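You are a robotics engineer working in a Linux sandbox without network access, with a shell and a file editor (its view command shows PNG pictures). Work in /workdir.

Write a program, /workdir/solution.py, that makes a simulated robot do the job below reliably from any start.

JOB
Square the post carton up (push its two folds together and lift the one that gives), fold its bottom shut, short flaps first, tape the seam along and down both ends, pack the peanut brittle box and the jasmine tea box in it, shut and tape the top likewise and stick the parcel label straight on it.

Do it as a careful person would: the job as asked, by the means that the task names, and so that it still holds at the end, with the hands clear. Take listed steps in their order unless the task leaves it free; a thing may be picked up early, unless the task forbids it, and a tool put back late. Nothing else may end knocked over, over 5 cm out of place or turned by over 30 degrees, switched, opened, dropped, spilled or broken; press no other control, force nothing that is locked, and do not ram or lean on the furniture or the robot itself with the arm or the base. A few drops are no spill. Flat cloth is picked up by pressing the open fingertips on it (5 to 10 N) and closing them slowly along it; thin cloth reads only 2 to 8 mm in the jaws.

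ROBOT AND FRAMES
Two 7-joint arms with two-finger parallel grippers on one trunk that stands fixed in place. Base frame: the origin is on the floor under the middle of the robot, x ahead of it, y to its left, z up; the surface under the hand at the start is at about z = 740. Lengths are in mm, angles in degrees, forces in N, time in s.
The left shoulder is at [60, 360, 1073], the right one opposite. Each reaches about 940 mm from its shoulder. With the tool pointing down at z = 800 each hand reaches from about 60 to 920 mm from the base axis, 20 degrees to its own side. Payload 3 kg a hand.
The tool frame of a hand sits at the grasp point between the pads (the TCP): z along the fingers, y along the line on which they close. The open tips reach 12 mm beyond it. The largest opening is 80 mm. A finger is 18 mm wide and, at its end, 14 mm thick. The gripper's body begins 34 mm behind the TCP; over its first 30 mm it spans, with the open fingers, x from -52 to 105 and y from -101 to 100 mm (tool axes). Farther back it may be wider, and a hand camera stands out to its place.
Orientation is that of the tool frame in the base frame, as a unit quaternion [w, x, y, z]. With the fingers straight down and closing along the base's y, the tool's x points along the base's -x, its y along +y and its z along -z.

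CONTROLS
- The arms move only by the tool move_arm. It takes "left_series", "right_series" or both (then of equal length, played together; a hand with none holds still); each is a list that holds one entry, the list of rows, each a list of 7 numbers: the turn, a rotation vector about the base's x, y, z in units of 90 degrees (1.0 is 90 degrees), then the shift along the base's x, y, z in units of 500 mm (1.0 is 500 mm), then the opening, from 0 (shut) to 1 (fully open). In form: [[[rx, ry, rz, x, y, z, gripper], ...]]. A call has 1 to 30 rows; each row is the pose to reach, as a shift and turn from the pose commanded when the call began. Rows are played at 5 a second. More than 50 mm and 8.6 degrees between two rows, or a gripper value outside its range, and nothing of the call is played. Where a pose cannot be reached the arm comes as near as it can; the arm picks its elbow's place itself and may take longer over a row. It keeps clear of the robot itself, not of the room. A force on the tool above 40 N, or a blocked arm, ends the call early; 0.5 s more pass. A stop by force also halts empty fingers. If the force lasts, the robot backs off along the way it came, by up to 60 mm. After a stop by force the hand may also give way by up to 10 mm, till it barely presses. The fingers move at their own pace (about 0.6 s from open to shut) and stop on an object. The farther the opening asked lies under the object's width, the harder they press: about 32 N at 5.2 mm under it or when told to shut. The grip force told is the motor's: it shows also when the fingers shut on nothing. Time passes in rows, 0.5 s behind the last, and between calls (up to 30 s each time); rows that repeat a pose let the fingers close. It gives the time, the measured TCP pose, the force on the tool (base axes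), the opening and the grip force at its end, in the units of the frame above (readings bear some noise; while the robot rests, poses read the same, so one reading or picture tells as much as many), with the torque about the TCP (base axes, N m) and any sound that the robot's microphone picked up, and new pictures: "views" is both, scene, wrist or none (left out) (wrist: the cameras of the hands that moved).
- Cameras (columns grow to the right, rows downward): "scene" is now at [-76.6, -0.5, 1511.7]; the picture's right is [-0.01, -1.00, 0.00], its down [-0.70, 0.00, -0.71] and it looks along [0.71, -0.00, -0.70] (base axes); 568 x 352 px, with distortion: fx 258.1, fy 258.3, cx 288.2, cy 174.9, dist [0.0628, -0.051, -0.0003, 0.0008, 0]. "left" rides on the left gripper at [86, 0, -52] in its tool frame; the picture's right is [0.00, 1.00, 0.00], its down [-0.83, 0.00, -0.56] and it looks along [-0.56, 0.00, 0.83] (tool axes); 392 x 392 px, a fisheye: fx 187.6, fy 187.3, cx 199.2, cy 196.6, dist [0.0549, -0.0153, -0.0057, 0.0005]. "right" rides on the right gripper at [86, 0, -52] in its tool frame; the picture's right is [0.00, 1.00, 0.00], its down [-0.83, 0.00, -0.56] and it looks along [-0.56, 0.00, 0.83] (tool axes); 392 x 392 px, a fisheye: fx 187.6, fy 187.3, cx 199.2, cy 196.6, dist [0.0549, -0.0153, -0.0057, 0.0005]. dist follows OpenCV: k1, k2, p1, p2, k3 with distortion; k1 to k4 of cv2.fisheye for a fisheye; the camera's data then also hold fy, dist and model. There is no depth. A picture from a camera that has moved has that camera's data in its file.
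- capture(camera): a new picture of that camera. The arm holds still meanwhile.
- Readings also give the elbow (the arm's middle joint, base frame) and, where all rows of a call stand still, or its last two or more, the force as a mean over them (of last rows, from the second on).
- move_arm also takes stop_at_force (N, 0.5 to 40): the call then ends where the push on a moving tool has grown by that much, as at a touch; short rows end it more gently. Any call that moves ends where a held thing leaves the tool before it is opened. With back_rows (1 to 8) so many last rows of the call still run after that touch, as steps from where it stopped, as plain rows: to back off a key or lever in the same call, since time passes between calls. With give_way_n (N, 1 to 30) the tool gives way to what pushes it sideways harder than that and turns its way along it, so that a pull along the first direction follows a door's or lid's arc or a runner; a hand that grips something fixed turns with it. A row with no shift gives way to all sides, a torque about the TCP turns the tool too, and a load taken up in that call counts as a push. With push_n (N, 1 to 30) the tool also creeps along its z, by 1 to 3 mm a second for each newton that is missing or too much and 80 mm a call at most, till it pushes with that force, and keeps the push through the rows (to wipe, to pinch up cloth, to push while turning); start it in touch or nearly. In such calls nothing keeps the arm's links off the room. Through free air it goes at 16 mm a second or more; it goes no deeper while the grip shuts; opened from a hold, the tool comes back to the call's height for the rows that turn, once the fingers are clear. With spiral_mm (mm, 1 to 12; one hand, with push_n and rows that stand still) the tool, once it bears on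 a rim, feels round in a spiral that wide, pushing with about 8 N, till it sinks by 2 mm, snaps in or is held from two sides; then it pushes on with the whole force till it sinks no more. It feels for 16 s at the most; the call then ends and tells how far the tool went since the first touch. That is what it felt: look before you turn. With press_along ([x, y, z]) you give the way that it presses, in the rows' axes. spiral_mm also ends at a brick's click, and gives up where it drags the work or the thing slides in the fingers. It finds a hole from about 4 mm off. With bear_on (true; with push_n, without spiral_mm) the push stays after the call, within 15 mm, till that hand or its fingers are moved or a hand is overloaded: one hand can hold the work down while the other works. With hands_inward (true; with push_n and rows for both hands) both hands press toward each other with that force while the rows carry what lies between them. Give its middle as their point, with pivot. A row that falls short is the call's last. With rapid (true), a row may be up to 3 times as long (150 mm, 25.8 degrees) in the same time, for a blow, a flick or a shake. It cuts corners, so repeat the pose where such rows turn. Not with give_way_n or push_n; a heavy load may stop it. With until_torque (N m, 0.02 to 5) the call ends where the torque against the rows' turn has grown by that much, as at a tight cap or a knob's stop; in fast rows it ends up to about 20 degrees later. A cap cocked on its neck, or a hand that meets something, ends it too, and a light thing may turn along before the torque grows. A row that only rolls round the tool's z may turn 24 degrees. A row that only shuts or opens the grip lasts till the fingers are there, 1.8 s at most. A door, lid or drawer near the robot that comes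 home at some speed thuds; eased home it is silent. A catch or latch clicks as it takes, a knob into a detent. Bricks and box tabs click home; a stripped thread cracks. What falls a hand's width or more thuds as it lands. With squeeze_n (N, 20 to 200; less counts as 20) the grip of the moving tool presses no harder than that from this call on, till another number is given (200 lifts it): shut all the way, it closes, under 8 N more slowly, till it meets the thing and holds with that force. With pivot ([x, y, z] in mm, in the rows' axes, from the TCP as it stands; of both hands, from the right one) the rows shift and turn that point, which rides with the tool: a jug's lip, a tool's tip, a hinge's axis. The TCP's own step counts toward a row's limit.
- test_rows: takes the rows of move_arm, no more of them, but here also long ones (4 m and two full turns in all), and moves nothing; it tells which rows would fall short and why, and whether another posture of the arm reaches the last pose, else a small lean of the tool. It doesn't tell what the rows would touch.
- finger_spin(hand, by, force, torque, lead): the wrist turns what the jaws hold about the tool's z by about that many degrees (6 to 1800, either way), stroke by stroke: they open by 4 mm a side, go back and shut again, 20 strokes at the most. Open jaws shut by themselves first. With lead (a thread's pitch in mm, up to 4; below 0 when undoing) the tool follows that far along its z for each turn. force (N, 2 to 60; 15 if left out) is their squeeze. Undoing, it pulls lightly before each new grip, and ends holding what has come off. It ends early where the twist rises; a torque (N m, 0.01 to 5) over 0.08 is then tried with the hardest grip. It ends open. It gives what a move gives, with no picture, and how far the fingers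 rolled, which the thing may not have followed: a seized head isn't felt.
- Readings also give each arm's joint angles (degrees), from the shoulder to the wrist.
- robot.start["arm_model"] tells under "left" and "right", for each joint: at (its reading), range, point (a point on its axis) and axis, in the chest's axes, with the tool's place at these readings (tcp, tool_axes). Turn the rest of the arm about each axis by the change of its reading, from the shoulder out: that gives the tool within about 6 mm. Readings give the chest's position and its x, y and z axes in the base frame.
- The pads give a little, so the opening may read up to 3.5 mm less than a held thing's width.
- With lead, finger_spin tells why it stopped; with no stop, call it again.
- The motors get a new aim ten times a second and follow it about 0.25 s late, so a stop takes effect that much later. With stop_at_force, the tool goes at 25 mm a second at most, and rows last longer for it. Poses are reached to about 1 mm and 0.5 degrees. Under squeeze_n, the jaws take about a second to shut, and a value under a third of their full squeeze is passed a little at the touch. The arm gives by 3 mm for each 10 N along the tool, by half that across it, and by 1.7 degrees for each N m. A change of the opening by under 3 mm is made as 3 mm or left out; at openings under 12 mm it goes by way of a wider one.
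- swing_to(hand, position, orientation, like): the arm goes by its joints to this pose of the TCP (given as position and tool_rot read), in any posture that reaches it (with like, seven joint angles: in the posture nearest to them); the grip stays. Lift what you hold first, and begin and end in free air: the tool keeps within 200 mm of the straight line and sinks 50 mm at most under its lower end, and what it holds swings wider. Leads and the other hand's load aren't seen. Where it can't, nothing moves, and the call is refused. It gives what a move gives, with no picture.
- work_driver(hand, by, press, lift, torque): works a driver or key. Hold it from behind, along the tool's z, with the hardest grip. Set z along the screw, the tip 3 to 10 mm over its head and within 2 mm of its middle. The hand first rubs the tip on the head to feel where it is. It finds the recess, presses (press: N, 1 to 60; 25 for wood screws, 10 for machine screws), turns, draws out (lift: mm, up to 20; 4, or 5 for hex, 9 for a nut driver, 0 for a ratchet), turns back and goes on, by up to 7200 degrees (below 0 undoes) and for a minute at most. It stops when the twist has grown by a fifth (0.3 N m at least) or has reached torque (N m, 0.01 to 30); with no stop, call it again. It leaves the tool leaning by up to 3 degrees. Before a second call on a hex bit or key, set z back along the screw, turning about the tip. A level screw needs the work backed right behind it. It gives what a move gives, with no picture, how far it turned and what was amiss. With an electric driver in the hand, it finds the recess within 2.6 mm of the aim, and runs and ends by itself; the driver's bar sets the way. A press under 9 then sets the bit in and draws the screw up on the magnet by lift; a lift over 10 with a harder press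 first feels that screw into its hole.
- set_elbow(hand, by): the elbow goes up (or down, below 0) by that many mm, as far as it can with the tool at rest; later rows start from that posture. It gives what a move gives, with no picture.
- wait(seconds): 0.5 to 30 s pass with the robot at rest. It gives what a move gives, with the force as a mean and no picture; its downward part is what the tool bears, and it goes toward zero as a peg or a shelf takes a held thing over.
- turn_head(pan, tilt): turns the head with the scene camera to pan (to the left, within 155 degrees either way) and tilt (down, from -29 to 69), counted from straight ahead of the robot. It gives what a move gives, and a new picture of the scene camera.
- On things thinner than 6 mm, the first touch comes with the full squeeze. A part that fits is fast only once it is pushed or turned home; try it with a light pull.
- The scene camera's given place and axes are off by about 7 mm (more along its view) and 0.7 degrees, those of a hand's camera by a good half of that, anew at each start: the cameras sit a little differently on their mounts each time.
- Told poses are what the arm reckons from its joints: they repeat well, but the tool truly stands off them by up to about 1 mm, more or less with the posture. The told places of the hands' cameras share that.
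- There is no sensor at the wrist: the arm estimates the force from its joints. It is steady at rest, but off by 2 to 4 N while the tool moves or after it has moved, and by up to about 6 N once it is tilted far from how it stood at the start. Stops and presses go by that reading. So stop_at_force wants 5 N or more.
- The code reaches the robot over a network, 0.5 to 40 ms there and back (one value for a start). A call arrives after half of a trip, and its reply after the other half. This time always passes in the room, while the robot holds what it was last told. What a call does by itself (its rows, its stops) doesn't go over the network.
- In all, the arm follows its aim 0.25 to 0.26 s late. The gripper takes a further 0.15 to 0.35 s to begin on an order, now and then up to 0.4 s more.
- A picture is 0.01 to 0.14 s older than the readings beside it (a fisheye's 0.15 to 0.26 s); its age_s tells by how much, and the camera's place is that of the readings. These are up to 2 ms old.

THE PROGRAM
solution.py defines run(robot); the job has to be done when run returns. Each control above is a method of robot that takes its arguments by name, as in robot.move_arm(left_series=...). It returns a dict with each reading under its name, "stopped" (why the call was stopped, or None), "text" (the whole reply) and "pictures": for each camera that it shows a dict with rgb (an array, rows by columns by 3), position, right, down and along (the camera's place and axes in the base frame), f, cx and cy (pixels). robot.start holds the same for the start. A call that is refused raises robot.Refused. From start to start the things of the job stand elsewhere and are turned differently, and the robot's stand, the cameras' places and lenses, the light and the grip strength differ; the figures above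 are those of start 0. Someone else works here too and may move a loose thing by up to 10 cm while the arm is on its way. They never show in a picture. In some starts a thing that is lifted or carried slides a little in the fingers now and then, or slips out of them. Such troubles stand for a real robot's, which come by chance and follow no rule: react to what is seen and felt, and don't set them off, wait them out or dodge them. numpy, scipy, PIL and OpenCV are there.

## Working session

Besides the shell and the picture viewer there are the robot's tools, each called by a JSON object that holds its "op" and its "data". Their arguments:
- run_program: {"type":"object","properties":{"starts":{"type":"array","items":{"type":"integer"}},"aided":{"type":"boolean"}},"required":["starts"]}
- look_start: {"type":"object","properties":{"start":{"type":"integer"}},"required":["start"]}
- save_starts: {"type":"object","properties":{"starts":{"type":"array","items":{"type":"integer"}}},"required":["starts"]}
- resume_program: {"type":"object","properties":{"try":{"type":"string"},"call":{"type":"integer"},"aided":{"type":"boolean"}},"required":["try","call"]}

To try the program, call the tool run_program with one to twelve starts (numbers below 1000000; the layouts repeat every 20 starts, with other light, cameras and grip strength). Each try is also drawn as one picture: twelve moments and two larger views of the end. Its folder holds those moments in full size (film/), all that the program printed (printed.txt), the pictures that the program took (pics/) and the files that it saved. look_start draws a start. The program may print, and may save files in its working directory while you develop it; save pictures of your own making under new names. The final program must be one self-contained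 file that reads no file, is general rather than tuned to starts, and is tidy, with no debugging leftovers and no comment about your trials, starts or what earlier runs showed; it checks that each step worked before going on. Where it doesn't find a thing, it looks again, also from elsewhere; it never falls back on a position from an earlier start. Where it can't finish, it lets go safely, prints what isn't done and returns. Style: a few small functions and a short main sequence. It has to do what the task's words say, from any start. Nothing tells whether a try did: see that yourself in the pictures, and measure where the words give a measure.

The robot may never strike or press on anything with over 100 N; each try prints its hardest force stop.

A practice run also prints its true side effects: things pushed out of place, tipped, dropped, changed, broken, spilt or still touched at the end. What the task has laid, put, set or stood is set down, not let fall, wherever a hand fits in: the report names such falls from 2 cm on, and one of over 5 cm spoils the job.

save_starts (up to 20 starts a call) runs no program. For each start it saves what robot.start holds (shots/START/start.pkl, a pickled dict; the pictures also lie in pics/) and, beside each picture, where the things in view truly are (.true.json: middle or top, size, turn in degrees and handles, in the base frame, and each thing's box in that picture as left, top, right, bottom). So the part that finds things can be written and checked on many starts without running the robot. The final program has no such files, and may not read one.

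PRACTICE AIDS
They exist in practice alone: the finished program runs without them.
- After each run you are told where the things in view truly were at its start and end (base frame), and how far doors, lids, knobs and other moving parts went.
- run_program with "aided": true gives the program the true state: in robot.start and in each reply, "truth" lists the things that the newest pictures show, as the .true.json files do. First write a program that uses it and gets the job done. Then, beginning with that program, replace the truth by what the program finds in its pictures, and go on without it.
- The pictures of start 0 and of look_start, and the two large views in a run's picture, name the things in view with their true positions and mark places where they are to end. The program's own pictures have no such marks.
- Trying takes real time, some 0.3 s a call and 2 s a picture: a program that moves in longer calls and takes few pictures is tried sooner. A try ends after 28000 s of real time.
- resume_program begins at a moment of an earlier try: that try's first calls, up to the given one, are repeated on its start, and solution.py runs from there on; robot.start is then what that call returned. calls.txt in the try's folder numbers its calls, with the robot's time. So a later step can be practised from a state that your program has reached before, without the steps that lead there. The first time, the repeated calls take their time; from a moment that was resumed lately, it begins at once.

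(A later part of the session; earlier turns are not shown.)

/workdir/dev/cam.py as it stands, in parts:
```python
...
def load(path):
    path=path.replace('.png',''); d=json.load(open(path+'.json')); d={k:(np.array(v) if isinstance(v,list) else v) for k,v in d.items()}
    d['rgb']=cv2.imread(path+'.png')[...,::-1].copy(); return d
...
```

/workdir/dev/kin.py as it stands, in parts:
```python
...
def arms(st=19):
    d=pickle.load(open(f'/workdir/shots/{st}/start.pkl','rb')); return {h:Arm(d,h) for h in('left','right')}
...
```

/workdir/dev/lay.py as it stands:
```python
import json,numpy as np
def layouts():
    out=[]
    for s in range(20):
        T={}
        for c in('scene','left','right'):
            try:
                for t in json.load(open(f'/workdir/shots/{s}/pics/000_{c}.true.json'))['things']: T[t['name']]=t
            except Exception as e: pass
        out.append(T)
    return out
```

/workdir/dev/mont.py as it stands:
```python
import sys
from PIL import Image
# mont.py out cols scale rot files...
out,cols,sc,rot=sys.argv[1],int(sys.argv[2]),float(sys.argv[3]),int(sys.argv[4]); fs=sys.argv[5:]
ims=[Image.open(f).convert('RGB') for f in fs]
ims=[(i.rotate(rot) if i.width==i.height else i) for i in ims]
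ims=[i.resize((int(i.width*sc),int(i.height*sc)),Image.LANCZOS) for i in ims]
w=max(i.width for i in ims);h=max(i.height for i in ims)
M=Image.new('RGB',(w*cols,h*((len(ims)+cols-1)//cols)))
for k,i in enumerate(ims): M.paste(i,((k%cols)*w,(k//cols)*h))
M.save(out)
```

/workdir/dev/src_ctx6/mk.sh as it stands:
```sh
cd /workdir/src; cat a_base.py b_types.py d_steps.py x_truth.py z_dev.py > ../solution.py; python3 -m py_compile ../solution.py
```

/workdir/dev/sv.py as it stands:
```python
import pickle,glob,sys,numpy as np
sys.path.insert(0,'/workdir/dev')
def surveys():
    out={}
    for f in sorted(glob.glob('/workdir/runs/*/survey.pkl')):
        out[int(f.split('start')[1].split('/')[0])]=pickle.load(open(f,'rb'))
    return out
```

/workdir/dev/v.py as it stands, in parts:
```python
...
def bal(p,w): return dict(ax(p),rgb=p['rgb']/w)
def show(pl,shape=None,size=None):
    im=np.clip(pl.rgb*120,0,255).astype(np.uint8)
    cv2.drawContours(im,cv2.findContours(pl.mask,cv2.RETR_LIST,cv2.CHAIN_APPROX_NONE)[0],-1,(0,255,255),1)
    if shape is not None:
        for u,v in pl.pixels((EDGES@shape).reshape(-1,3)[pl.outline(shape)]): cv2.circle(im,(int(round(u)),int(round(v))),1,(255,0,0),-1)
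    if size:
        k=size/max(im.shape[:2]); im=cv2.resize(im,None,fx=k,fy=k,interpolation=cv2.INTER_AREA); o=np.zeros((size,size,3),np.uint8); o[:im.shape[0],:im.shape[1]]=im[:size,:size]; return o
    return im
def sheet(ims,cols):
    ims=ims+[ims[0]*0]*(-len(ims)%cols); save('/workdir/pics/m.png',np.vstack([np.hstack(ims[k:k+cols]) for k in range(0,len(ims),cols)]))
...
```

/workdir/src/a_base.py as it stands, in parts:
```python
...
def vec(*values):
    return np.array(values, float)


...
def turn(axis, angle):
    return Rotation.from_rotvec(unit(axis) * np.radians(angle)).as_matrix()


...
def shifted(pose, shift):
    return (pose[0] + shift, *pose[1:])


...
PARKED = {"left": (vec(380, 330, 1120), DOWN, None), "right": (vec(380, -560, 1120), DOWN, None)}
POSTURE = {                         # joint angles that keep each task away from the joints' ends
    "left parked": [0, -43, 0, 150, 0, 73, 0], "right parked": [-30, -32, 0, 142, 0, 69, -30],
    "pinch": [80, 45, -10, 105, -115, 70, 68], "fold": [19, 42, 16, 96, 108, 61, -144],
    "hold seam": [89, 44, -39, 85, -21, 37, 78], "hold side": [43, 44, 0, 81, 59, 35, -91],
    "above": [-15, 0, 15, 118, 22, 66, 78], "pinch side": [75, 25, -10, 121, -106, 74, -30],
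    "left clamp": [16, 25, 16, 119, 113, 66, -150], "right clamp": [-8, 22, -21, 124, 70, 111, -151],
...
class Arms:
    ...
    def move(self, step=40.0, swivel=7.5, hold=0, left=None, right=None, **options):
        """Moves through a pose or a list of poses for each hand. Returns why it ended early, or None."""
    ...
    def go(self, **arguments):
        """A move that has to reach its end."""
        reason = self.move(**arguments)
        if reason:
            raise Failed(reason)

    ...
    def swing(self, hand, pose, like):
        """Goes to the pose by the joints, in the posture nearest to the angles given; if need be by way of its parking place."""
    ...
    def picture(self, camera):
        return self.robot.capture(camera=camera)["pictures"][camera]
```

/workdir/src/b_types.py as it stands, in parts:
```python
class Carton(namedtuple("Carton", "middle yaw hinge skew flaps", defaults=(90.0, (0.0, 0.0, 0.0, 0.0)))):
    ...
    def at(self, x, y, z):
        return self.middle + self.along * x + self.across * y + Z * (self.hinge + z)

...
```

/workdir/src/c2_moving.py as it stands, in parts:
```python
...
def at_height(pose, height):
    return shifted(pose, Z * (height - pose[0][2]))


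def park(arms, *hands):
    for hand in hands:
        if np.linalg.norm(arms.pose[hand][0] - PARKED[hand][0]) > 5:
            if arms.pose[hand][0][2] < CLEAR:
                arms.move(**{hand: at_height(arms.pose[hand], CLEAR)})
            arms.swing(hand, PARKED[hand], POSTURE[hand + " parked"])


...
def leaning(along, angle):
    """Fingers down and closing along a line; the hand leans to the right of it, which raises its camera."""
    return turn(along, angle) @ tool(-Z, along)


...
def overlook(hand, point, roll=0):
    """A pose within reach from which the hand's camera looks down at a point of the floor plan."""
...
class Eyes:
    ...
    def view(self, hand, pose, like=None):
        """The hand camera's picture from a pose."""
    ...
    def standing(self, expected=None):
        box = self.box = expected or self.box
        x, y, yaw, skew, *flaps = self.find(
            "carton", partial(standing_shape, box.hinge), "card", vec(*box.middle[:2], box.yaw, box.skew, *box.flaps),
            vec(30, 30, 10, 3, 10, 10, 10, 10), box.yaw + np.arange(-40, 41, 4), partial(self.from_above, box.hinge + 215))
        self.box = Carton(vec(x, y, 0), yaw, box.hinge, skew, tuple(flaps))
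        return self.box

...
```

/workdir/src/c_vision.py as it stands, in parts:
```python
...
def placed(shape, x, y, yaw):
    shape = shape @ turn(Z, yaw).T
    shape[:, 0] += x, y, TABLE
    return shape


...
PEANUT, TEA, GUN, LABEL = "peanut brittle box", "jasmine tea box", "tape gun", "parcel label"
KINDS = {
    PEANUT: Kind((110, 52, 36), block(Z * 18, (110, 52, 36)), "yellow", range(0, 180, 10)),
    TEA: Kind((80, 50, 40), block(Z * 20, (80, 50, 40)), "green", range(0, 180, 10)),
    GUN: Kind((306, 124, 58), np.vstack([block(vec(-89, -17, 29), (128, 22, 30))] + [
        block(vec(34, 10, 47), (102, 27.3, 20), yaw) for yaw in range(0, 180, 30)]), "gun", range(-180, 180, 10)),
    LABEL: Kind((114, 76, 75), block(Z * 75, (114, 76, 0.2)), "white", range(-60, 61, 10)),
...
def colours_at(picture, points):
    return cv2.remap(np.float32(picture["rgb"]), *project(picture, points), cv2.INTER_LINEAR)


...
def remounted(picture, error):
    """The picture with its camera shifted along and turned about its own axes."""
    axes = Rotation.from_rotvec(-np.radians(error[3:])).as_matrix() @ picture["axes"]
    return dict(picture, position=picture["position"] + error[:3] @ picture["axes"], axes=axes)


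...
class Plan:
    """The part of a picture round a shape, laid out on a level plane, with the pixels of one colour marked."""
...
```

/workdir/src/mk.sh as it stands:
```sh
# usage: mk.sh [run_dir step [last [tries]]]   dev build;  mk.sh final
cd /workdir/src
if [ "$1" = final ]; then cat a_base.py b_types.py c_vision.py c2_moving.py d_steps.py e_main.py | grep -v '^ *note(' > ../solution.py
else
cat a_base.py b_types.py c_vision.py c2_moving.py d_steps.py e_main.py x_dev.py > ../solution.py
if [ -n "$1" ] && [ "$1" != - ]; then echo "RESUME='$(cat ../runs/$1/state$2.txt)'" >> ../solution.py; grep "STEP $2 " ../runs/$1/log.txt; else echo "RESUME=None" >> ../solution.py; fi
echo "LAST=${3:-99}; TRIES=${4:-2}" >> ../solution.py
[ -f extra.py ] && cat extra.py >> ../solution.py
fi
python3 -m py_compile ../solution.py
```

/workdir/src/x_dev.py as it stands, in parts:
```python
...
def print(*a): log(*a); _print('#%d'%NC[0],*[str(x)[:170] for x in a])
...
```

```bash
cd /workdir/runs; grep " gun (" 074_start21/log.txt; grep -n "force" 072_start22/joints.txt | sed 's/ R \[.*\] w[0-9.]* / /' | cut -c1-130 | head; cat ../dev/dry2.py | head -70
```

```text
#47 gun (array([-40.4,  17.4,   2. ]), 2) 22.0
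#59 gun (array([-36.1,  17.2,   0.3]), 1) 22.0
#71 gun (array([-31.1,  16.9,  -0. ]), 0) 22.0
#83 gun (array([-36. ,  17. ,  -5.9]), 0) 22.0
#95 gun (array([-34.7,  16.8,   3.6]), 1) 22.0
16:308 move_arm L [64, 63, -25, 68, 60, 38, 110] [600, -251, 816] F[2, -2, 0] w46.6 stopped in row 25 (left hand): the force on th
38:334 move_arm L [1, -43, 3, 150, 2, 73, 3] [379, 330, 1120] F[2, -1, 0] w79.5 stopped in row 6 (right hand): the force on the to
45:342 move_arm L [1, -43, 3, 150, 2, 73, 3] [379, 330, 1120] F[1, -1, 0] w79.5 stopped in row 6 (right hand): the force on the to
69:369 move_arm L [9, 33, 36, 124, 134, 57, -175] [444, -169, 926] F[0, -1, 0] w79.5 stopped in row 5 (left hand): the force on th
77:378 move_arm L [-1, 1, 38, 144, 129, 65, -154] [427, -60, 1037] F[0, -2, -1] w79.5 stopped in row 6 (right hand): the force on 
115:421 move_arm L [49, 44, -8, 91, 84, 30, -108] [600, -171, 859] F[1, -1, 23] w80.0 stopped in row 7 (right hand): the force on 
import sys; sys.path.insert(0,'/workdir/dev')
for f in('a_base','b_types','c_vision','c2_moving','d_steps','e_main'): exec(open('/workdir/src/%s.py'%f).read())
np.set_printoptions(precision=0,suppress=True,linewidth=200)
import kin
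from lay import layouts
from sv import surveys
L=layouts()
for s,(o,T) in surveys().items(): L[s]={**L[s],**T}
KA=kin.arms(); NOTES=[]
def note(tag,*a):
    if tag in('drag','work'): NOTES.append((tag,*a))
def hand_points(op):
    g=np.linspace
    P=[(x,y,-d) for x in(-20,20) for y in g(-100,100,11) for d in (34,100)]+[(x,y,-d) for x in(-52,) for y in(-16,16) for d in(40,80)]
    P+=[(x,y,-d) for x,d in((60,42),(95,42),(105,65)) for y in(-14,14)]+[(44*cos(a),44*sin(a),-d) for a in range(0,360,45) for d in g(105,230,4)]
    P+=[(x,s*(op/2+y),z) for x in(-9,9) for s in(-1,1) for y,z in((0,12),(14,12),(32,-20))]
    return np.array(P,float)
def dev(h,q0,q1):
    P=np.array([KA[h].fk(q0+(q1-q0)*t)[0] for t in np.linspace(0,1,21)]); d=P[-1]-P[0]; t=np.clip((P-P[0])@d/(d@d+1e-9),0,1)
    return round(np.linalg.norm(P-P[0]-np.outer(t,d),axis=1).max()),round(min(P[0,2],P[-1,2])-P[:,2].min())
class Dry(Arms):
    def __init__(s):
        s.pose={h:(*PARKED[h][:2],80.) for h in HANDS}; s.taken={}; s.q={h:KA[h].ik(*PARKED[h][:2],POSTURE[h+' parked'])[0] for h in HANDS}; s.bad={}; s.eyes=None
    def rec(s,h,pose,e):
        f=sys._getframe(2)
        while f.f_code.co_name in('move','go','rise','touch','grip','take','view','from_above','rec','swing','bear_down','set_carton_down','pinch_flap','set_down','take_goods'): f=f.f_back
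        n=f.f_code.co_name+h[0].upper(); q=s.q[h]; lim=KA[h].lim; m=np.minimum(q-lim[:,0],lim[:,1]-q)
        if e>3: s.bad[n+' err']=max(s.bad.get(n+' err',(0,)),(round(e),f.f_lineno,*map(int,q)))
        elif m.min()<4: s.bad[n+' J%d'%(m.argmin()+1)]=min(s.bad.get(n+' J%d'%(m.argmin()+1),9),round(m.min()))
        if pose[0][2]<1080:
            P=pose[0]+hand_points(pose[2])@pose[1].T; skip=[GUN] if h=='right' and('gun' in n or 'tape' in n or 'carry' in n) else [s.eyes.last] if h=='left' and n[:4] in('pack','make','take') else []
            g=min([o.gap(P) for o in s.eyes.obstacles(*skip)]+[((np.polyval(s.eyes.leaflet,P[:,1])+(P[:,2]-TABLE)*.36-P[:,0])[(P[:,2]<1005)&(abs(P[:,1]-s.eyes.by)<200)]).min(initial=99)])
            if g<4: s.bad[n+' gap']=min(s.bad.get(n+' gap',9),round(g))
    def move(s,step=40,swivel=7.5,hold=0,left=None,right=None,**o):
        w={h:p if isinstance(p,list) else [p] for h,p in zip(HANDS,(left,right)) if p is not None}
        for h,r in s.rows(w,45,10).items():
            last=s.pose[h]
            for k,p in enumerate(r):
                if k==len(r)-1 or np.linalg.norm(p[0]-last[0])+np.linalg.norm(p[1]-last[1])*200>20:
                    s.q[h],e=KA[h].ik(p[0],p[1],s.q[h],n=14); s.rec(h,p,e); last=p
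            s.pose[h]=r[-1]
    def touch(s,h,pose,force=6):
        s.move(**{h:shifted(pose,-unit(pose[0]-s.pose[h][0])*12)}); return 12.
    def swing(s,h,pose,like):
        q0=s.q[h]; s.pose[h]=(pose[0],pose[1],s.pose[h][2] if pose[2] is None else pose[2]); s.q[h],e=KA[h].ik(pose[0],pose[1],like,n=40); s.rec(h,s.pose[h],e)
        qp=vec(*POSTURE[h+' parked']); D=dev(h,q0,s.q[h]); bad=lambda D:D[0]>190 or D[1]>45
        if bad(D):
            V=np.maximum(dev(h,q0,qp),dev(h,qp,s.q[h])); f=sys._getframe(1); s.bad['sw %s<%s'%(f.f_code.co_name,f.f_back.f_code.co_name)]=(D,tuple(map(int,V))) if bad(V) else 'via'
    def take(s,h,*a,**k): s.taken[h]=s.pose[h]; s.pose[h]=opened(s.pose[h],0)
class Fake(Eyes):
    def __init__(s,arms,n):
        super().__init__(arms); arms.eyes=s; T=L[n]; s.last=None
        th=lambda name,k,dy=0,d=None: Thing(vec(*T.get(name,d)['centre'][:2],0),T.get(name,d)['yaw']+dy,KINDS[k].size)
        s.things={PEANUT:th(PEANUT,PEANUT),TEA:th(TEA,TEA),LABEL:th(LABEL,LABEL,90),GUN:th('red tape gun',GUN,0,dict(centre=[680,-620],yaw=10))}
        g=T.get('post carton',dict(centre=[640,-195],yaw=-90)); s.flat=vec(*(vec(*g['centre'][:2],0)-heading(g['yaw']+90)[1]*75)[:2],g['yaw']+90,2)
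        b=T.get('leaflet',dict(centre=[991,-250],yaw=-90)); k=-np.tan(np.radians(b['yaw']+90)); s.leaflet=vec(k,b['centre'][0]-96-k*b['centre'][1]); s.by=b['centre'][1]
        s.front=vec(0,{0:441,1:342,9:294,17:446}.get(n,b['centre'][0]-96-450)); s.seen=set()
    def picture(s,c): pass
    def calibrate(s):
        for h in HANDS:
            for roll in -70,0,70: s.view(h,overlook(h,vec(*s.flat[:2],0),roll))
            park(s.arms,h)
    def survey(s): pass
    def find(s,name,shape,colour,guess,spread,yaws,look): s.last=name; look(*guess); return guess
    def taped(s):
        box=s.standing(); s.view('right',overlook('right',box.at(-150,0,0)*vec(1,1,0))); return True
    def on_carton(s,name,h):
        s.from_above(s.box.hinge+215,*s.box.at(-90,0,0)[:2],s.box.yaw); r=(0,0,0) if name in s.seen or name==LABEL else None; s.seen.add(name); return r
if __name__=='__main__':
  for n in map(int,sys.argv[1:]):
```

```bash
cd /workdir/src; cat > extra.py <<'E'
def job(arms,eyes):
    def exp():
        for L,off in (28,-10),(28,-6),(28,-2),(24,-6),(24,-2),(24,2),(32,-12),(32,-16):
            box=eyes.standing(); park(arms,'right'); t=[TRUTH[k] for k in('post carton inside',)][0]
            place = box.middle + box.across * off + Z * 765, leaning(-box.along, L), 50
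            beside = shifted(at_height(place, 1010), box.across * 190)
            arms.swing("left", beside, POSTURE["pack"]); arms.go(left=[at_height(place, 975),at_height(place,815)], step=25)
            r=arms.move(step=1.5,stop_at_force=4,left=place); p=arms.pose['left'][0]
            print(L,off,bool(r),(p-box.middle)@turn(Z,box.yaw),box.middle,box.yaw)
            arms.go(left=[at_height(place, 975), beside], step=20); arms.swing("left", PARKED["left"], POSTURE["left parked"])
    for k in range(9): yield 'a',None
    yield 'exp',exp
E
sh mk.sh 073_start26 9 9 1; cd ../runs;  sed -n '/^20[1-9] /p;/^56[6-9] /p;/^57[01] /p;/^34[0-3] /p' 073_start37/joints.txt | sed 's/\[[-0-9, ]*,[-0-9, ]*,[-0-9, ]*,[-0-9, ]*\] \[/[/g' | cut -c1-170; grep "^#19[0-9]\|^#2[0-3][0-9]\|^#3[3-5]\|^#5[4-9]\|^#60" 073_start37/log.txt | cut -c1-190
```

```text
#275 STEP 9 pack the peanut brittle box
202 move_arm L [484, -248, 932] F[-2, 3, 22] w40.2 R [647, -394, 1153] F[1, -1, -4] w21.8  
203 move_arm L [484, -248, 932] F[-4, 2, 23] w40.2 R [711, -228, 1051] F[1, -2, -2] w21.8  
204 move_arm L [484, -248, 932] F[-4, 2, 22] w40.2 R [690, -230, 1052] F[7, 0, -3] w21.8  
205 move_arm L [484, -248, 933] F[-3, 2, 0] w40.3 R [686, -230, 1106] F[1, -1, -3] w21.8 stopped in row 16 (left hand): the force on the tool passed  
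206 wait L [484, -248, 933] F[-2, 2, 0] w40.3 R [686, -230, 1106] F[1, 0, -3] w21.8  
207 move_arm L [484, -248, 933] F[-1, 2, -1] w40.3 R [690, -719, 980] F[-1, 0, -1] w21.8  
208 move_arm L [484, -248, 933] F[-1, 2, -1] w40.3 R [690, -719, 784] F[0, -1, -3] w21.8  
209 move_arm L [484, -247, 933] F[-1, 3, -4] w40.3 R [690, -719, 768] F[0, 0, -2] w21.8 stopped in row 7 (right hand): the force on the tool changed 
340 swing_to L [544, 143, 989] F[-1, 0, -1] w72.0 R [379, -559, 1120] F[0, 0, 0] w80.0  
341 move_arm L [544, 142, 808] F[-1, 0, -1] w72.0 R [379, -559, 1120] F[0, -1, 0] w80.0  
342 move_arm L [544, 142, 790] F[-1, 0, -2] w72.0 R [379, -559, 1120] F[1, -1, 0] w80.0 stopped in row 5 (left hand): the force on the tool changed  
343 wait L [544, 142, 790] F[-1, 0, -2] w72.0 R [379, -559, 1120] F[1, 0, 0] w80.0  
566 move_arm L [514, -220, 980] F[-2, 2, -3] w6.6 R [379, -560, 1119] F[0, 0, 2] w80.0  
567 swing_to L [593, -210, 963] F[-2, 2, -2] w6.6 R [380, -559, 1119] F[0, 0, 1] w80.0  
568 move_arm L [642, -203, 863] F[-1, 3, -2] w6.6 R [379, -560, 1119] F[0, 0, 1] w80.0  
569 move_arm L [593, -209, 863] F[0, 1, -1] w6.6 R [379, -559, 1119] F[0, 0, 2] w80.0  
570 move_arm L [583, -211, 859] F[-1, 3, 0] w6.6 R [379, -560, 1119] F[0, 0, 2] w80.0 stopped in row 4 (left hand): the force on the tool passed i 
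571 wait L [583, -211, 859] F[0, 3, 0] w6.6 R [379, -560, 1119] F[1, 0, 1] w80.0  
#35   see yellow fish [530.5 -90.2 153.8] 0.57 [529. -88. -25.]
#35 drag pea [ -0.5 235.2   0. ] 0.0 [  0.   0. 773.] [ 0. -1.] 15.001894792925185
#55   see yellow fish [532.2 150.3 155.7] 0.46 [528. 147. -25.]
#58   see yellow radi [520.5 143.9 159.4] 0.97 [528. 147. -25.]
#60   see yellow fish [531.8 148.2 157.5] 0.64 [528. 147. -25.]
#192   see card fish [ 573.5 -240.     4.9   89.8   88.1   88.7   89.    86.2] 0.97 [[573.0, -241.0, 4.0], 90, 90, 90, 90]
#196   see gun fish [ 726.9 -693.2   12.5] 0.88 [ 725. -693.   12.]
#201 gun (array([-40.7,  15.9,   0.2]), 1) 21.8
#205 Backing off: stopped in row 16 (left hand): the force on the tool passed its limit at 40 N (the readings are from after the stop); the commanded pose is now the measured one
#220   see card fish [ 572.4 -240.3    5.    89.7   86.6   87.9   85.4   83.3] 0.91 [[573.0, -241.0, 4.0], 90, 90, 90, 90]
#228   see card fish [ 573.  -239.9    5.1   89.7   87.9   89.1   87.9   87.6] 0.88 [[573.0, -241.0, 4.0], 90, 90, 90, 90]
#232   see gun fish [ 729.1 -694.5   12.8] 0.87 
#237 gun (array([-40. ,  16.5,   1. ]), 0) 21.8
#331   see yellow radi [520.7 143.9 161.4] 0.94 [528. 147. -25.]
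#333   see yellow fish [532.1 149.3 155.4] 0.51 [528. 147. -25.]
#336   see yellow radi [520.  143.5 160.1] 0.97 [528. 147. -25.]
#338   see yellow fish [531.3 148.1 158.3] 0.56 [528. 147. -25.]
#342 Backing off: stopped in row 5 (left hand): the force on the tool changed by as much as was asked; the commanded pose now lies on the row's line, as far along as the tool got
#349   see card fish [ 596.2 -238.3    8.8   90.5  -31.   -31.3   -0.7   -0.7] 0.98 [[597.0, -239.0, -172.0], -30, -30, 0, 0]
#351   see yellow fish [ 718.3 -210.1  136.2] 0.36 [542. 217. -24.]
#355   see yellow fish [545.4 219.6 160.8] 0.65 [542. 217. -24.]
#357   see yellow fish [545.4 219.4 155.8] 0.72 [542. 217. -24.]
#540 taped 0.9444444444444444 1.0
#540 STEP 13 stick the label on
#543   see card fish [ 596.9 -238.2    7.7   90.5   89.    90.    86.3   84.1] 0.78 [[607.0, -315.0, -173.0], 90, 90, 90, 90]
#548   see white fish [662.7  18.3  21.6] 1.00 [662.  17. -69.]
#554 pinched [618.5   0.8 831.5] [[656.0, 14.0, 842.0], -68.0, 46, [815.0, 869.0], [76.0, 114.0, 0.0]] [-1.0, 4.8, 9.8] 0.3
#557 up [ 601.8   -5.9 1000. ] [[632.0, 6.0, 957.0], -68.0, 55, [911.0, 1002.0], [76.0, 114.0, 0.0]] [-1.0, 2.9, -3.7] 0.3
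#560 first [ 585.3 -211.5  933.6] [[618.0, -208.0, 891.0], -82.0, 55, [846.0, 936.0], [76.0, 114.0, 0.0]] [-2.6, 3.2, -3.0] 0.3
#565 up [ 513.4 -221.3  980. ] [[597.0, -210.0, 845.0], -82.0, 0, [845.0, 845.0], [76.0, 114.0, 0.0]] [-1.9, 2.7, -2.2] 12.3
#570 Backing off: stopped in row 4 (left hand): the force on the tool passed its limit at 40 N (the readings are from after the stop); the commanded pose is now the measured one
#577   see card fish [ 602.6 -238.3    7.6   90.5   88.7   90.    85.3   81.1] 0.85 [[612.0, -315.0, -173.0], 90, 90, 90, 90]
#583   see white fish [804.6 -79.4 -17.3] 0.52 [ 599. -211.  -83.]
#586   see white radi [ 625.6 -218.3    8.2] 1.00 [ 599. -211.  -83.]
#589   see white fish [ 630.9 -228.3    7.5] 0.53 [ 599. -211.  -83.]
#592   see white radi [ 626.  -218.3    8.4] 1.00 [ 599. -211.  -83.]
#595   see white fish [ 629.7 -228.9    7.7] 0.59 [ 599. -211.  -83.]
#598 Backing off: stopped in row 6 (left hand): the force on the tool passed its limit at 45 N (the readings are from after the stop); the commanded pose is now the measured one
#602 NOT DONE stick the label on Failed('stopped in row 6 (left hand): the force on the tool passed its limit at 45 N (the readings are from after the stop); the commanded pose is now the me
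#602 Traceback (most recent call last):
```

View /workdir/runs/073_start37/film.png

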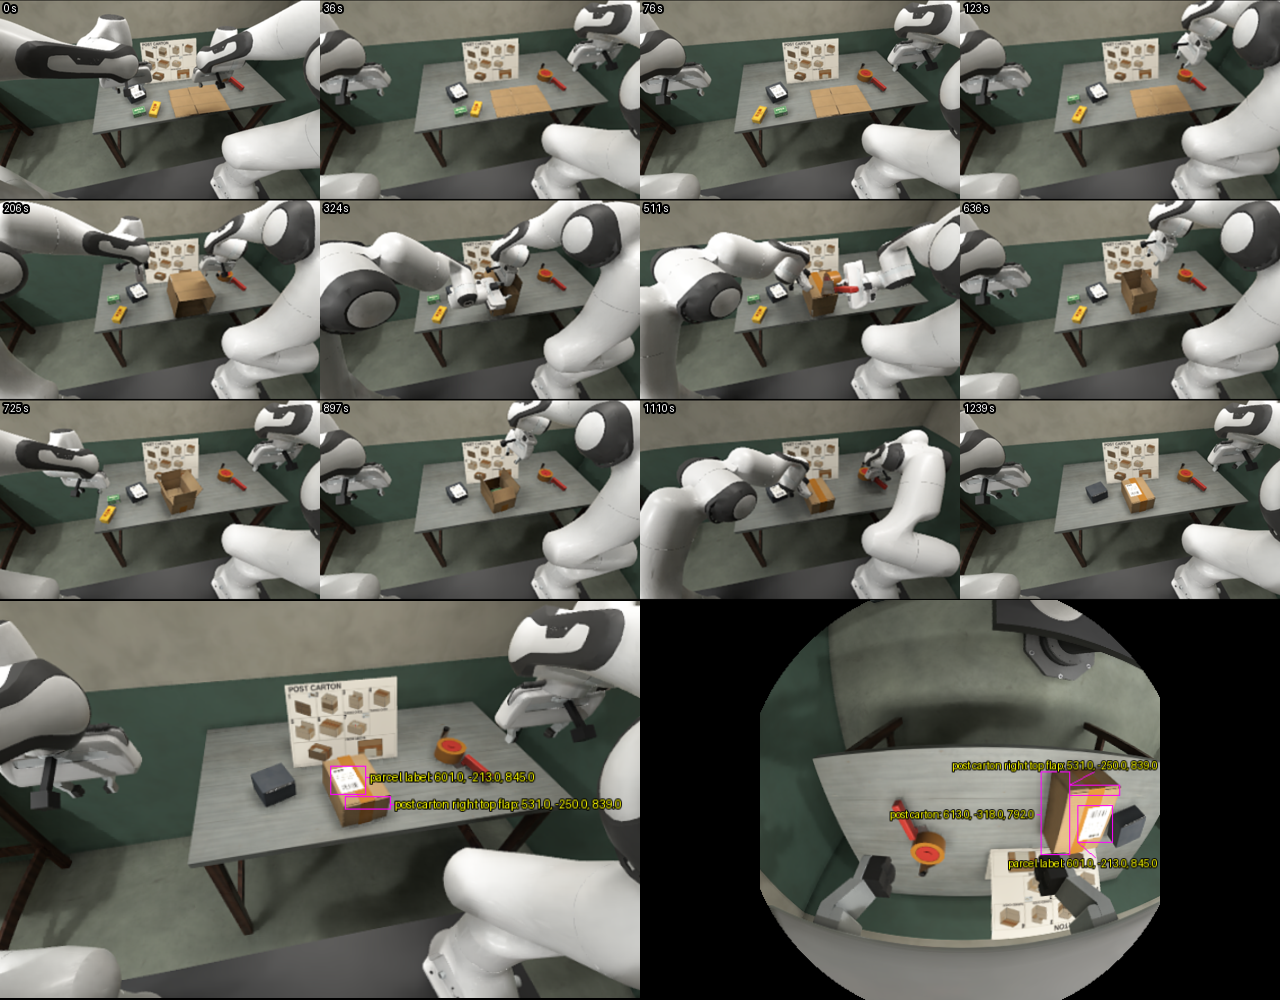

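{"op": "resume_program", "data": {"try": "073_start26", "call": 275, "aided": true}}

```text
start 26: the program ran to its end; ended at 798 s after 80 calls; force stops 0; side effects: none; picture: runs/075_start26/film.png
truly, at the start (base frame, mm): post carton middle [653.0, -251.0, 742.0], turned -78.0 degrees; peanut brittle box middle [489.0, -53.0, 758.0], turned -86.0 degrees; post carton inside top [609.0, -260.0, 818.0], turned -78.0 degrees; jasmine tea box middle [535.0, 158.0, 760.0], turned -99.0 degrees; parcel label middle [639.0, 20.0, 815.0], turned -89.0 degrees; label feeder middle [665.0, 21.0, 777.0], turned -89.0 degrees; post carton back bottom flap middle [596.0, -416.0, 751.0], turned to 0.0 degrees (shut 90.0, open 0.0); post carton front bottom flap middle [566.0, -269.0, 742.0], turned to 0.0 degrees (shut 90.0, open 0.0); post carton left bottom flap middle [563.0, -234.0, 748.0], turned to 0.0 degrees (shut 90.0, open 0.0); post carton back wall middle [683.0, -398.0, 751.0], turned to 178.0 degrees (shut 90.0, open 0.0); post carton left wall middle [646.0, -217.0, 748.0], turned to 2.0 degrees (shut 90.0, open 0.0); post carton back top flap middle [770.0, -380.0, 751.0], turned to 0.0 degrees (shut 90.0, open 0.0); post carton front top flap middle [740.0, -233.0, 742.0], turned to 0.0 degrees (shut 90.0, open 0.0); post carton left top flap middle [729.0, -200.0, 748.0], turned to 0.0 degrees (shut 90.0, open 0.0)
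truly, at the end (base frame, mm): post carton middle [643.0, -276.0, 792.0], turned -159.0 degrees; peanut brittle box middle [650.0, 190.0, 758.0], turned -86.0 degrees; post carton inside top [616.0, -205.0, 748.0], turned -159.0 degrees; jasmine tea box middle [535.0, 158.0, 760.0], turned -99.0 degrees; parcel label middle [639.0, 20.0, 815.0], turned -89.0 degrees; post carton right top flap middle [511.0, -244.0, 877.0], turned to 0.0 degrees (shut 90.0, open 0.0)
truly, parts that move: post carton back bottom flap turns from 90 (shut) to 0 (open) degrees: 0 at the start, -2.1 to 90.3 on the way, 90 at the end; post carton front bottom flap turns from 90 (shut) to 0 (open) degrees: 0 at the start, -1.5 to 90.3 on the way, 90 at the end; post carton left bottom flap turns from 90 (shut) to 0 (open) degrees: 0 at the start, 0 to 121.1 on the way, 89.7 at the end; post carton back wall turns from 90 (shut) to 0 (open) degrees: 178 at the start, 47.2 to 178 on the way, 90.1 at the end; post carton left wall turns from 90 (shut) to 0 (open) degrees: 2 at the start, 2 to 132.8 on the way, 89.9 at the end; post carton back top flap turns from 90 (shut) to 0 (open) degrees: 0 at the start, -61.1 to 2.3 on the way, -29.8 at the end; post carton front top flap turns from 90 (shut) to 0 (open) degrees: 0 at the start, -61.5 to 2.5 on the way, -29.7 at the end; post carton left top flap turns from 90 (shut) to 0 (open) degrees: 0 at the start, 0 to 0 on the way, 0 at the end
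#283 28 -10 True [  1.1 -10.8 792.5] [ 595.2 -238.1    0. ] 8.123249511588696
#293 28 -6 True [  1.3  -5.8 792.5] [ 599.9 -235.8    0. ] 10.321487571683562
#303 28 -2 True [  1.1  -2.7 792.2] [ 602.2 -230.5    0. ] 11.490084786824017
#313 24 -6 True [  0.5  -6.4 785.1] [ 604.3 -221.8    0. ] 13.375582815718598
#323 24 -2 True [  0.1  -3.6 786.1] [ 609.4 -219.3    0. ] 15.724468995466458
#333 24 2 True [  0.5   1.8 786.5] [ 611.6 -213.4    0. ] 17.756988496998506
#343 32 -12 True [  0.9 -12.4 799.3] [ 611.6 -204.1    0. ] 18.852021105540334
#353 32 -16 True [  1.5 -16.  798.8] [ 614.2 -201.6    0. ] 20.25554124266733
#355 DONE
```

```bash
cd /workdir/runs; ls 073_start37/pics/*left.png 073_start26/pics/*left.png | tr '\n' ' '; cat ../dev/v.py | head -60; head -5 073_start37/calls.txt
```

```text
073_start26/pics/000_left.png 073_start26/pics/008_left.png 073_start26/pics/028_left.png 073_start26/pics/032_left.png 073_start26/pics/035_left.png 073_start26/pics/043_left.png 073_start26/pics/051_left.png 073_start26/pics/063_left.png 073_start26/pics/065_left.png 073_start26/pics/328_left.png 073_start26/pics/334_left.png 073_start26/pics/339_left.png 073_start26/pics/361_left.png 073_start26/pics/367_left.png 073_start26/pics/372_left.png 073_start37/pics/000_left.png 073_start37/pics/008_left.png 073_start37/pics/026_left.png 073_start37/pics/030_left.png 073_start37/pics/033_left.png 073_start37/pics/041_left.png 073_start37/pics/049_left.png 073_start37/pics/061_left.png 073_start37/pics/066_left.png 073_start37/pics/072_left.png 073_start37/pics/074_left.png 073_start37/pics/082_left.png 073_start37/pics/093_left.png 073_start37/pics/375_left.png 073_start37/pics/380_left.png 073_start37/pics/385_left.png 073_start37/pics/402_left.png 073_start37/pics/404_left.png 073_start37/pics/411_left.png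 073_start37/pics/417_left.png 073_start37/pics/435_left.png 073_start37/pics/441_left.png 073_start37/pics/446_left.png 073_start37/pics/604_left.png 073_start37/pics/610_left.png 073_start37/pics/613_left.png 073_start37/pics/616_left.png 073_start37/pics/622_left.png 073_start37/pics/640_left.png 073_start37/pics/646_left.png 073_start37/pics/652_left.png import sys,time; sys.path.insert(0,'/workdir/dev')
for f in('a_base','b_types','c_vision'): exec(open('/workdir/src/%s.py'%f).read())
from sv import surveys
from cam import load,save
np.set_printoptions(precision=1,suppress=True,linewidth=200)
def ax(p): return dict(p,axes=np.array([p[k] for k in('right','down','along')]))
def bal(p,w): return dict(ax(p),rgb=p['rgb']/w)
def show(pl,shape=None,size=None):
    im=np.clip(pl.rgb*120,0,255).astype(np.uint8)
    cv2.drawContours(im,cv2.findContours(pl.mask,cv2.RETR_LIST,cv2.CHAIN_APPROX_NONE)[0],-1,(0,255,255),1)
    if shape is not None:
        for u,v in pl.pixels((EDGES@shape).reshape(-1,3)[pl.outline(shape)]): cv2.circle(im,(int(round(u)),int(round(v))),1,(255,0,0),-1)
    if size:
        k=size/max(im.shape[:2]); im=cv2.resize(im,None,fx=k,fy=k,interpolation=cv2.INTER_AREA); o=np.zeros((size,size,3),np.uint8); o[:im.shape[0],:im.shape[1]]=im[:size,:size]; return o
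    return im
def sheet(ims,cols):
    ims=ims+[ims[0]*0]*(-len(ims)%cols); save('/workdir/pics/m.png',np.vstack([np.hstack(ims[k:k+cols]) for k in range(0,len(ims),cols)]))
def cams(o,T):
    D=dict(o); g=T['post carton']; v=vec(*g['centre'][:2],g['yaw']+90,2)
    W={c:table_grey(ax(D[t])) for c,t in(('scene','scene'),('left','parked left'),('right','parked right'))}; E={}
    E['right'],v,q=calibrate([bal(c,W['right']) for t,c in o if t=='cal right'],v,vec(30,30,10,.1,3,3,5,.3,.3,.3))
    E['scene'],_,q2=calibrate([bal(D['scene'],W['scene'])],v,vec(.1,.1,.1,.1,5,5,9,.6,.6,.6))
    E['left'],_,q3=calibrate([bal(D['parked left'],W['left'])],v,vec(.1,.1,.1,.1,3,3,5,.3,.3,.3))
    return (lambda p,c: remounted(bal(p,W[c]),E[c])),E,(q,q2,q3)
1 1.1 s turn_head
2 1.8 s move_arm
3 3.5 s swing_to
4 4.6 s move_arm
5 6.3 s swing_to
```

```bash
cd /workdir/src; cat > extra.py <<'E'
def job(arms,eyes):
    def exp():
        for L,off in (28,-14),(24,-11),(22,-9),(20,-7),(18,-5),(20,-3),(16,-3):
            box=eyes.standing(); park(arms,'right')
            place = box.middle + box.across * off + Z * 765, leaning(-box.along, L), 50
            beside = shifted(at_height(place, 1010), box.across * 190)
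            arms.swing("left", beside, POSTURE["pack"]); arms.go(left=[at_height(place, 975),at_height(place,815)], step=25)
            r=arms.move(step=1.5,stop_at_force=4,left=place); p=arms.pose['left'][0]
            print(L,off,bool(r),(p-box.middle)@turn(Z,box.yaw),box.middle,box.yaw)
            if L in(28,18):
                eyes.view('right',overlook('right',box.at(-60,-30,0)*vec(1,1,0))); park(arms,'right'); arms.picture('scene')
            arms.go(left=[at_height(place, 975), beside], step=20); arms.swing("left", PARKED["left"], POSTURE["left parked"])
        print(eyes.standing())
    for k in range(9): yield 'a',None
    yield 'exp',exp
E
sed -i "s/eyes.view('right',overlook('right',box.at(-60,-30,0)\*vec(1,1,0))); park(arms,'right'); //" extra.py; sh mk.sh 073_start26 9 9 1; cd ../runs; python3 ../dev/mont.py /tmp/m.png 4 1 0 073_start37/pics/041_left.png 073_start37/pics/385_left.png 073_start26/pics/328_left.png 073_start37/pics/613_left.png
```

```text
#275 STEP 9 pack the peanut brittle box
```

{"op": "resume_program", "data": {"try": "073_start26", "call": 275, "aided": true}}

```text
start 26: the program ran to its end; ended at 655 s after 32 calls; force stops 0; side effects: none; picture: runs/076_start26/film.png
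truly, at the start (base frame, mm): post carton middle [653.0, -251.0, 742.0], turned -78.0 degrees; peanut brittle box middle [489.0, -53.0, 758.0], turned -86.0 degrees; post carton inside top [609.0, -260.0, 818.0], turned -78.0 degrees; jasmine tea box middle [535.0, 158.0, 760.0], turned -99.0 degrees; parcel label middle [639.0, 20.0, 815.0], turned -89.0 degrees; label feeder middle [665.0, 21.0, 777.0], turned -89.0 degrees; post carton back bottom flap middle [596.0, -416.0, 751.0], turned to 0.0 degrees (shut 90.0, open 0.0); post carton front bottom flap middle [566.0, -269.0, 742.0], turned to 0.0 degrees (shut 90.0, open 0.0); post carton left bottom flap middle [563.0, -234.0, 748.0], turned to 0.0 degrees (shut 90.0, open 0.0); post carton back wall middle [683.0, -398.0, 751.0], turned to 178.0 degrees (shut 90.0, open 0.0); post carton left wall middle [646.0, -217.0, 748.0], turned to 2.0 degrees (shut 90.0, open 0.0); post carton back top flap middle [770.0, -380.0, 751.0], turned to 0.0 degrees (shut 90.0, open 0.0); post carton front top flap middle [740.0, -233.0, 742.0], turned to 0.0 degrees (shut 90.0, open 0.0); post carton left top flap middle [729.0, -200.0, 748.0], turned to 0.0 degrees (shut 90.0, open 0.0)
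truly, at the end (base frame, mm): post carton middle [622.0, -320.0, 792.0], turned -168.0 degrees; peanut brittle box middle [650.0, 190.0, 758.0], turned -86.0 degrees; jasmine tea box middle [535.0, 158.0, 760.0], turned -99.0 degrees; parcel label middle [639.0, 20.0, 815.0], turned -89.0 degrees; post carton right top flap middle [496.0, -269.0, 877.0], turned to 0.0 degrees (shut 90.0, open 0.0); post carton front top flap middle [626.0, -339.0, 876.0], turned to -30.0 degrees (shut 90.0, open 0.0)
truly, parts that move: post carton back bottom flap turns from 90 (shut) to 0 (open) degrees: 0 at the start, 0 to 90.1 on the way, 90.1 at the end; post carton front bottom flap turns from 90 (shut) to 0 (open) degrees: 0 at the start, 0 to 90.1 on the way, 90.1 at the end; post carton left bottom flap turns from 90 (shut) to 0 (open) degrees: 0 at the start, 0 to 89.8 on the way, 89.8 at the end; post carton back wall turns from 90 (shut) to 0 (open) degrees: 178 at the start, 90.1 to 178 on the way, 90.1 at the end; post carton left wall turns from 90 (shut) to 0 (open) degrees: 2 at the start, 2 to 89.9 on the way, 89.9 at the end; post carton back top flap turns from 90 (shut) to 0 (open) degrees: 0 at the start, -37 to 0 on the way, -29.8 at the end; post carton front top flap turns from 90 (shut) to 0 (open) degrees: 0 at the start, -30.1 to 0 on the way, -30 at the end; post carton left top flap turns from 90 (shut) to 0 (open) degrees: 0 at the start, 0 to 0 on the way, 0 at the end
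#283 28 -14 True [  1.1 -15.7 789. ] [ 595.2 -238.6    0. ] 7.9510982960045675
#294 24 -11 True [  0.1 -11.8 783.6] [ 602.6 -240.5    0. ] 11.331258098635129
#303 Backing off: row 8 (row 8: joint 7 at its end (1 is at the shoulder); short by 19.0 mm and 0.0 degrees)
#307 NOT DONE exp Failed('row 8 (row 8: joint 7 at its end (1 is at the shoulder); short by 19.0 mm and 0.0 degrees)')
```

View /tmp/m.png

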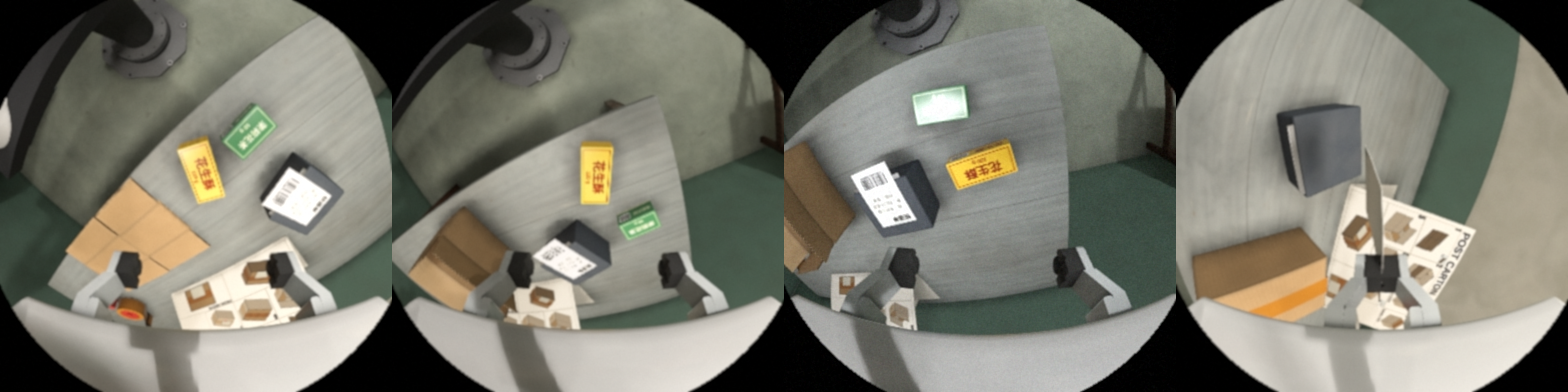

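```bash
cd /workdir/runs; ls 076_start26/pics/*.png; python3 - <<'E'
import cv2,glob
f=sorted(glob.glob('/workdir/runs/076_start26/pics/*scene.png'))[-1]
im=cv2.imread(f)[60:260,170:400]; cv2.imwrite('/tmp/m.png',cv2.resize(im,None,fx=4,fy=4,interpolation=cv2.INTER_CUBIC))
E
cat 076_start26/joints.txt | sed 's/ R \[.*\] w[0-9.]* / /' | cut -c1-120 | sed -n 3,24p
```

```text
076_start26/pics/323_right.png
076_start26/pics/325_right.png
076_start26/pics/332_scene.png
076_start26/pics/337_right.png
076_start26/pics/348_right.png
279 swing_to L [1, -43, 2, 150, 2, 73, 3] [380, 330, 1120] F[0, 1, 1] w79.4  
280 move_arm L [1, -43, 2, 150, 2, 73, 3] [379, 330, 1120] F[0, 1, 1] w49.4  
281 swing_to L [65, 18, -30, 111, 46, 40, 102] [570, -64, 1009] F[0, 1, 3] w49.4  
282 move_arm L [61, 61, -20, 69, 55, 36, 111] [597, -252, 816] F[0, 0, 3] w49.4  
283 move_arm L [60, 65, -19, 66, 55, 35, 111] [598, -254, 789] F[-1, 0, 2] w49.4 stopped in row 23 (left hand): the forc
285 move_arm L [64, 18, -29, 111, 46, 40, 102] [569, -62, 1010] F[0, 0, 2] w49.4  
286 swing_to L [1, -43, 2, 150, 2, 73, 3] [379, 330, 1120] F[0, 0, 2] w49.4  
287 swing_to L [1, -43, 2, 150, 2, 73, 3] [380, 329, 1120] F[0, 0, 1] w49.4  
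288 move_arm L [1, -43, 2, 150, 2, 73, 3] [380, 329, 1120] F[0, 0, 1] w49.4  
290 move_arm L [1, -43, 2, 150, 2, 73, 3] [380, 329, 1120] F[0, 0, 1] w49.4  
291 swing_to L [1, -43, 2, 150, 2, 73, 3] [380, 329, 1120] F[0, 1, 1] w49.4  
292 swing_to L [71, 19, -36, 111, 42, 41, 110] [567, -64, 1010] F[-2, -1, 1] w49.4  
293 move_arm L [78, 76, -56, 64, 85, 55, 113] [604, -251, 815] F[-1, 1, 1] w49.4  
294 move_arm L [76, 79, -54, 61, 85, 53, 114] [605, -252, 783] F[-1, 0, 3] w49.4 stopped in row 25 (left hand): the forc
295 move_arm L [100, 44, -76, 108, 73, 62, 96] [567, -64, 1010] F[0, -1, 2] w49.4  
296 swing_to L [1, -43, 3, 150, 1, 73, 3] [379, 329, 1120] F[0, 1, 2] w49.4  
297 swing_to L [1, -43, 3, 150, 1, 73, 3] [379, 329, 1120] F[0, 0, 1] w49.4  
298 move_arm L [1, -43, 3, 150, 2, 73, 3] [379, 329, 1120] F[0, 0, 1] w49.4  
300 move_arm L [1, -43, 3, 150, 2, 73, 3] [379, 329, 1120] F[1, 0, 1] w49.4  
301 swing_to L [1, -43, 3, 150, 1, 73, 3] [379, 329, 1120] F[0, 0, 1] w49.4  
302 swing_to L [76, 20, -41, 110, 41, 43, 113] [565, -67, 1010] F[-1, 1, 1] w49.4  
303 move_arm L [85, 73, -79, 68, 89, 75, 118] [602, -235, 977] F[-1, 0, 0] w49.4  
```

View /tmp/m.png

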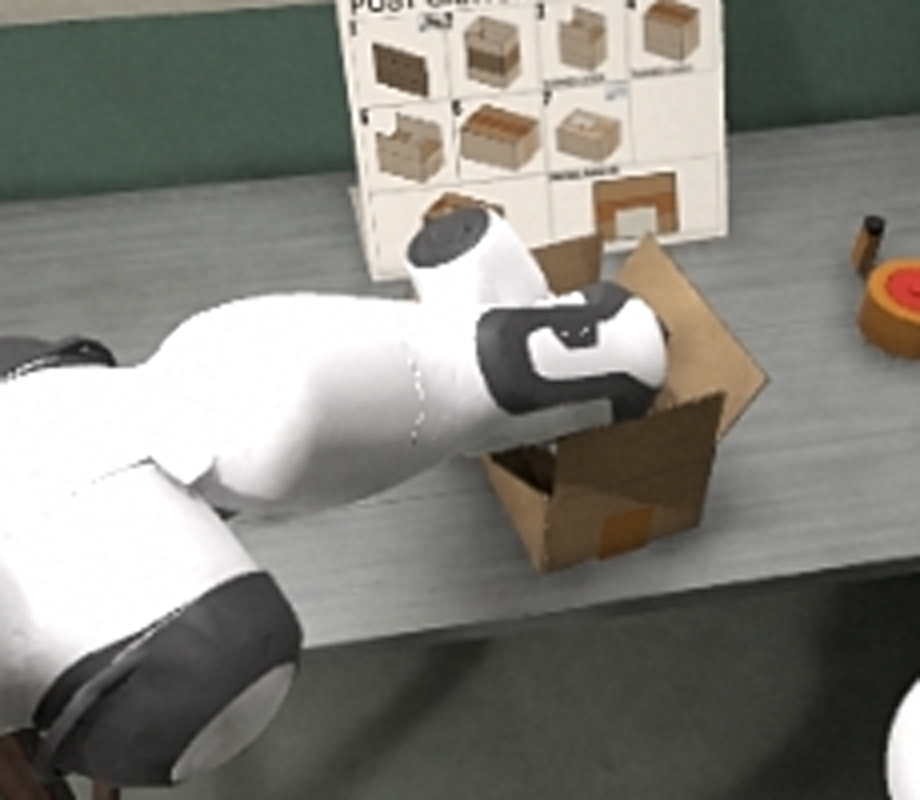

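```bash
cd /workdir; cat > /tmp/y.py <<'E'
exec(open('/workdir/dev/v.py').read())
import pickle,base64
ims=[]
for run,k,f,g in(('073_start37',9,'041',(529,-88,-25)),('073_start37',9,'385',(528,147,-25)),('073_start26',9,'328',(650,190,-86)),('073_start26',9,'043',(489,-53,-86))):
    st=pickle.loads(base64.b64decode(open('runs/%s/state%d.txt'%(run,k)).read()))[1]
    p=load('runs/%s/pics/%s_left.png'%(run,f)) if True else 0
    p=remounted(bal(p,st['grey']['left']),st['mount']['left']); K=KINDS[PEANUT]; sh=placed(K.blocks,*g)
    pl=Plan(p,sh,'yellow',30,1); ims.append(show(pl,sh,380))
    c=turn(Z,g[2]); P=np.array([[vec(g[0],g[1],0)+c@vec(x,y,z) for x,y,z in((0,22,776),(50,0,776),(0,26,758),(0,-26,758),(55,0,758),(-55,0,758))]])
    print(st['grey']['left'],np.round(colours_at(p,P)[0]*100))
sheet(ims,4)
E
python3 /tmp/y.py 2>&1 | tail -30
```

```text
[167.6 165.8 153.9] [[145. 123.  58.]
 [150. 136.  75.]
 [129. 113.  65.]
 [142. 125.  79.]
 [152. 150.  81.]
 [ 92.  74.  33.]]
[167.6 165.8 153.9] [[145. 124.  59.]
 [144. 127.  65.]
 [146. 131.  68.]
 [108. 101.  72.]
 [152. 142.  71.]
 [101.  82.  34.]]
[146.7 150.5 147.1] [[158. 124.  48.]
 [161. 124.  47.]
 [169. 132.  49.]
 [ 79.  61.  39.]
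 [160. 123.  43.]
 [134. 107.  48.]]
[146.7 150.5 147.1] [[149. 120.  50.]
 [151. 120.  54.]
 [163. 133.  59.]
 [ 66.  54.  37.]
 [162. 134.  60.]
 [104.  85.  41.]]
```

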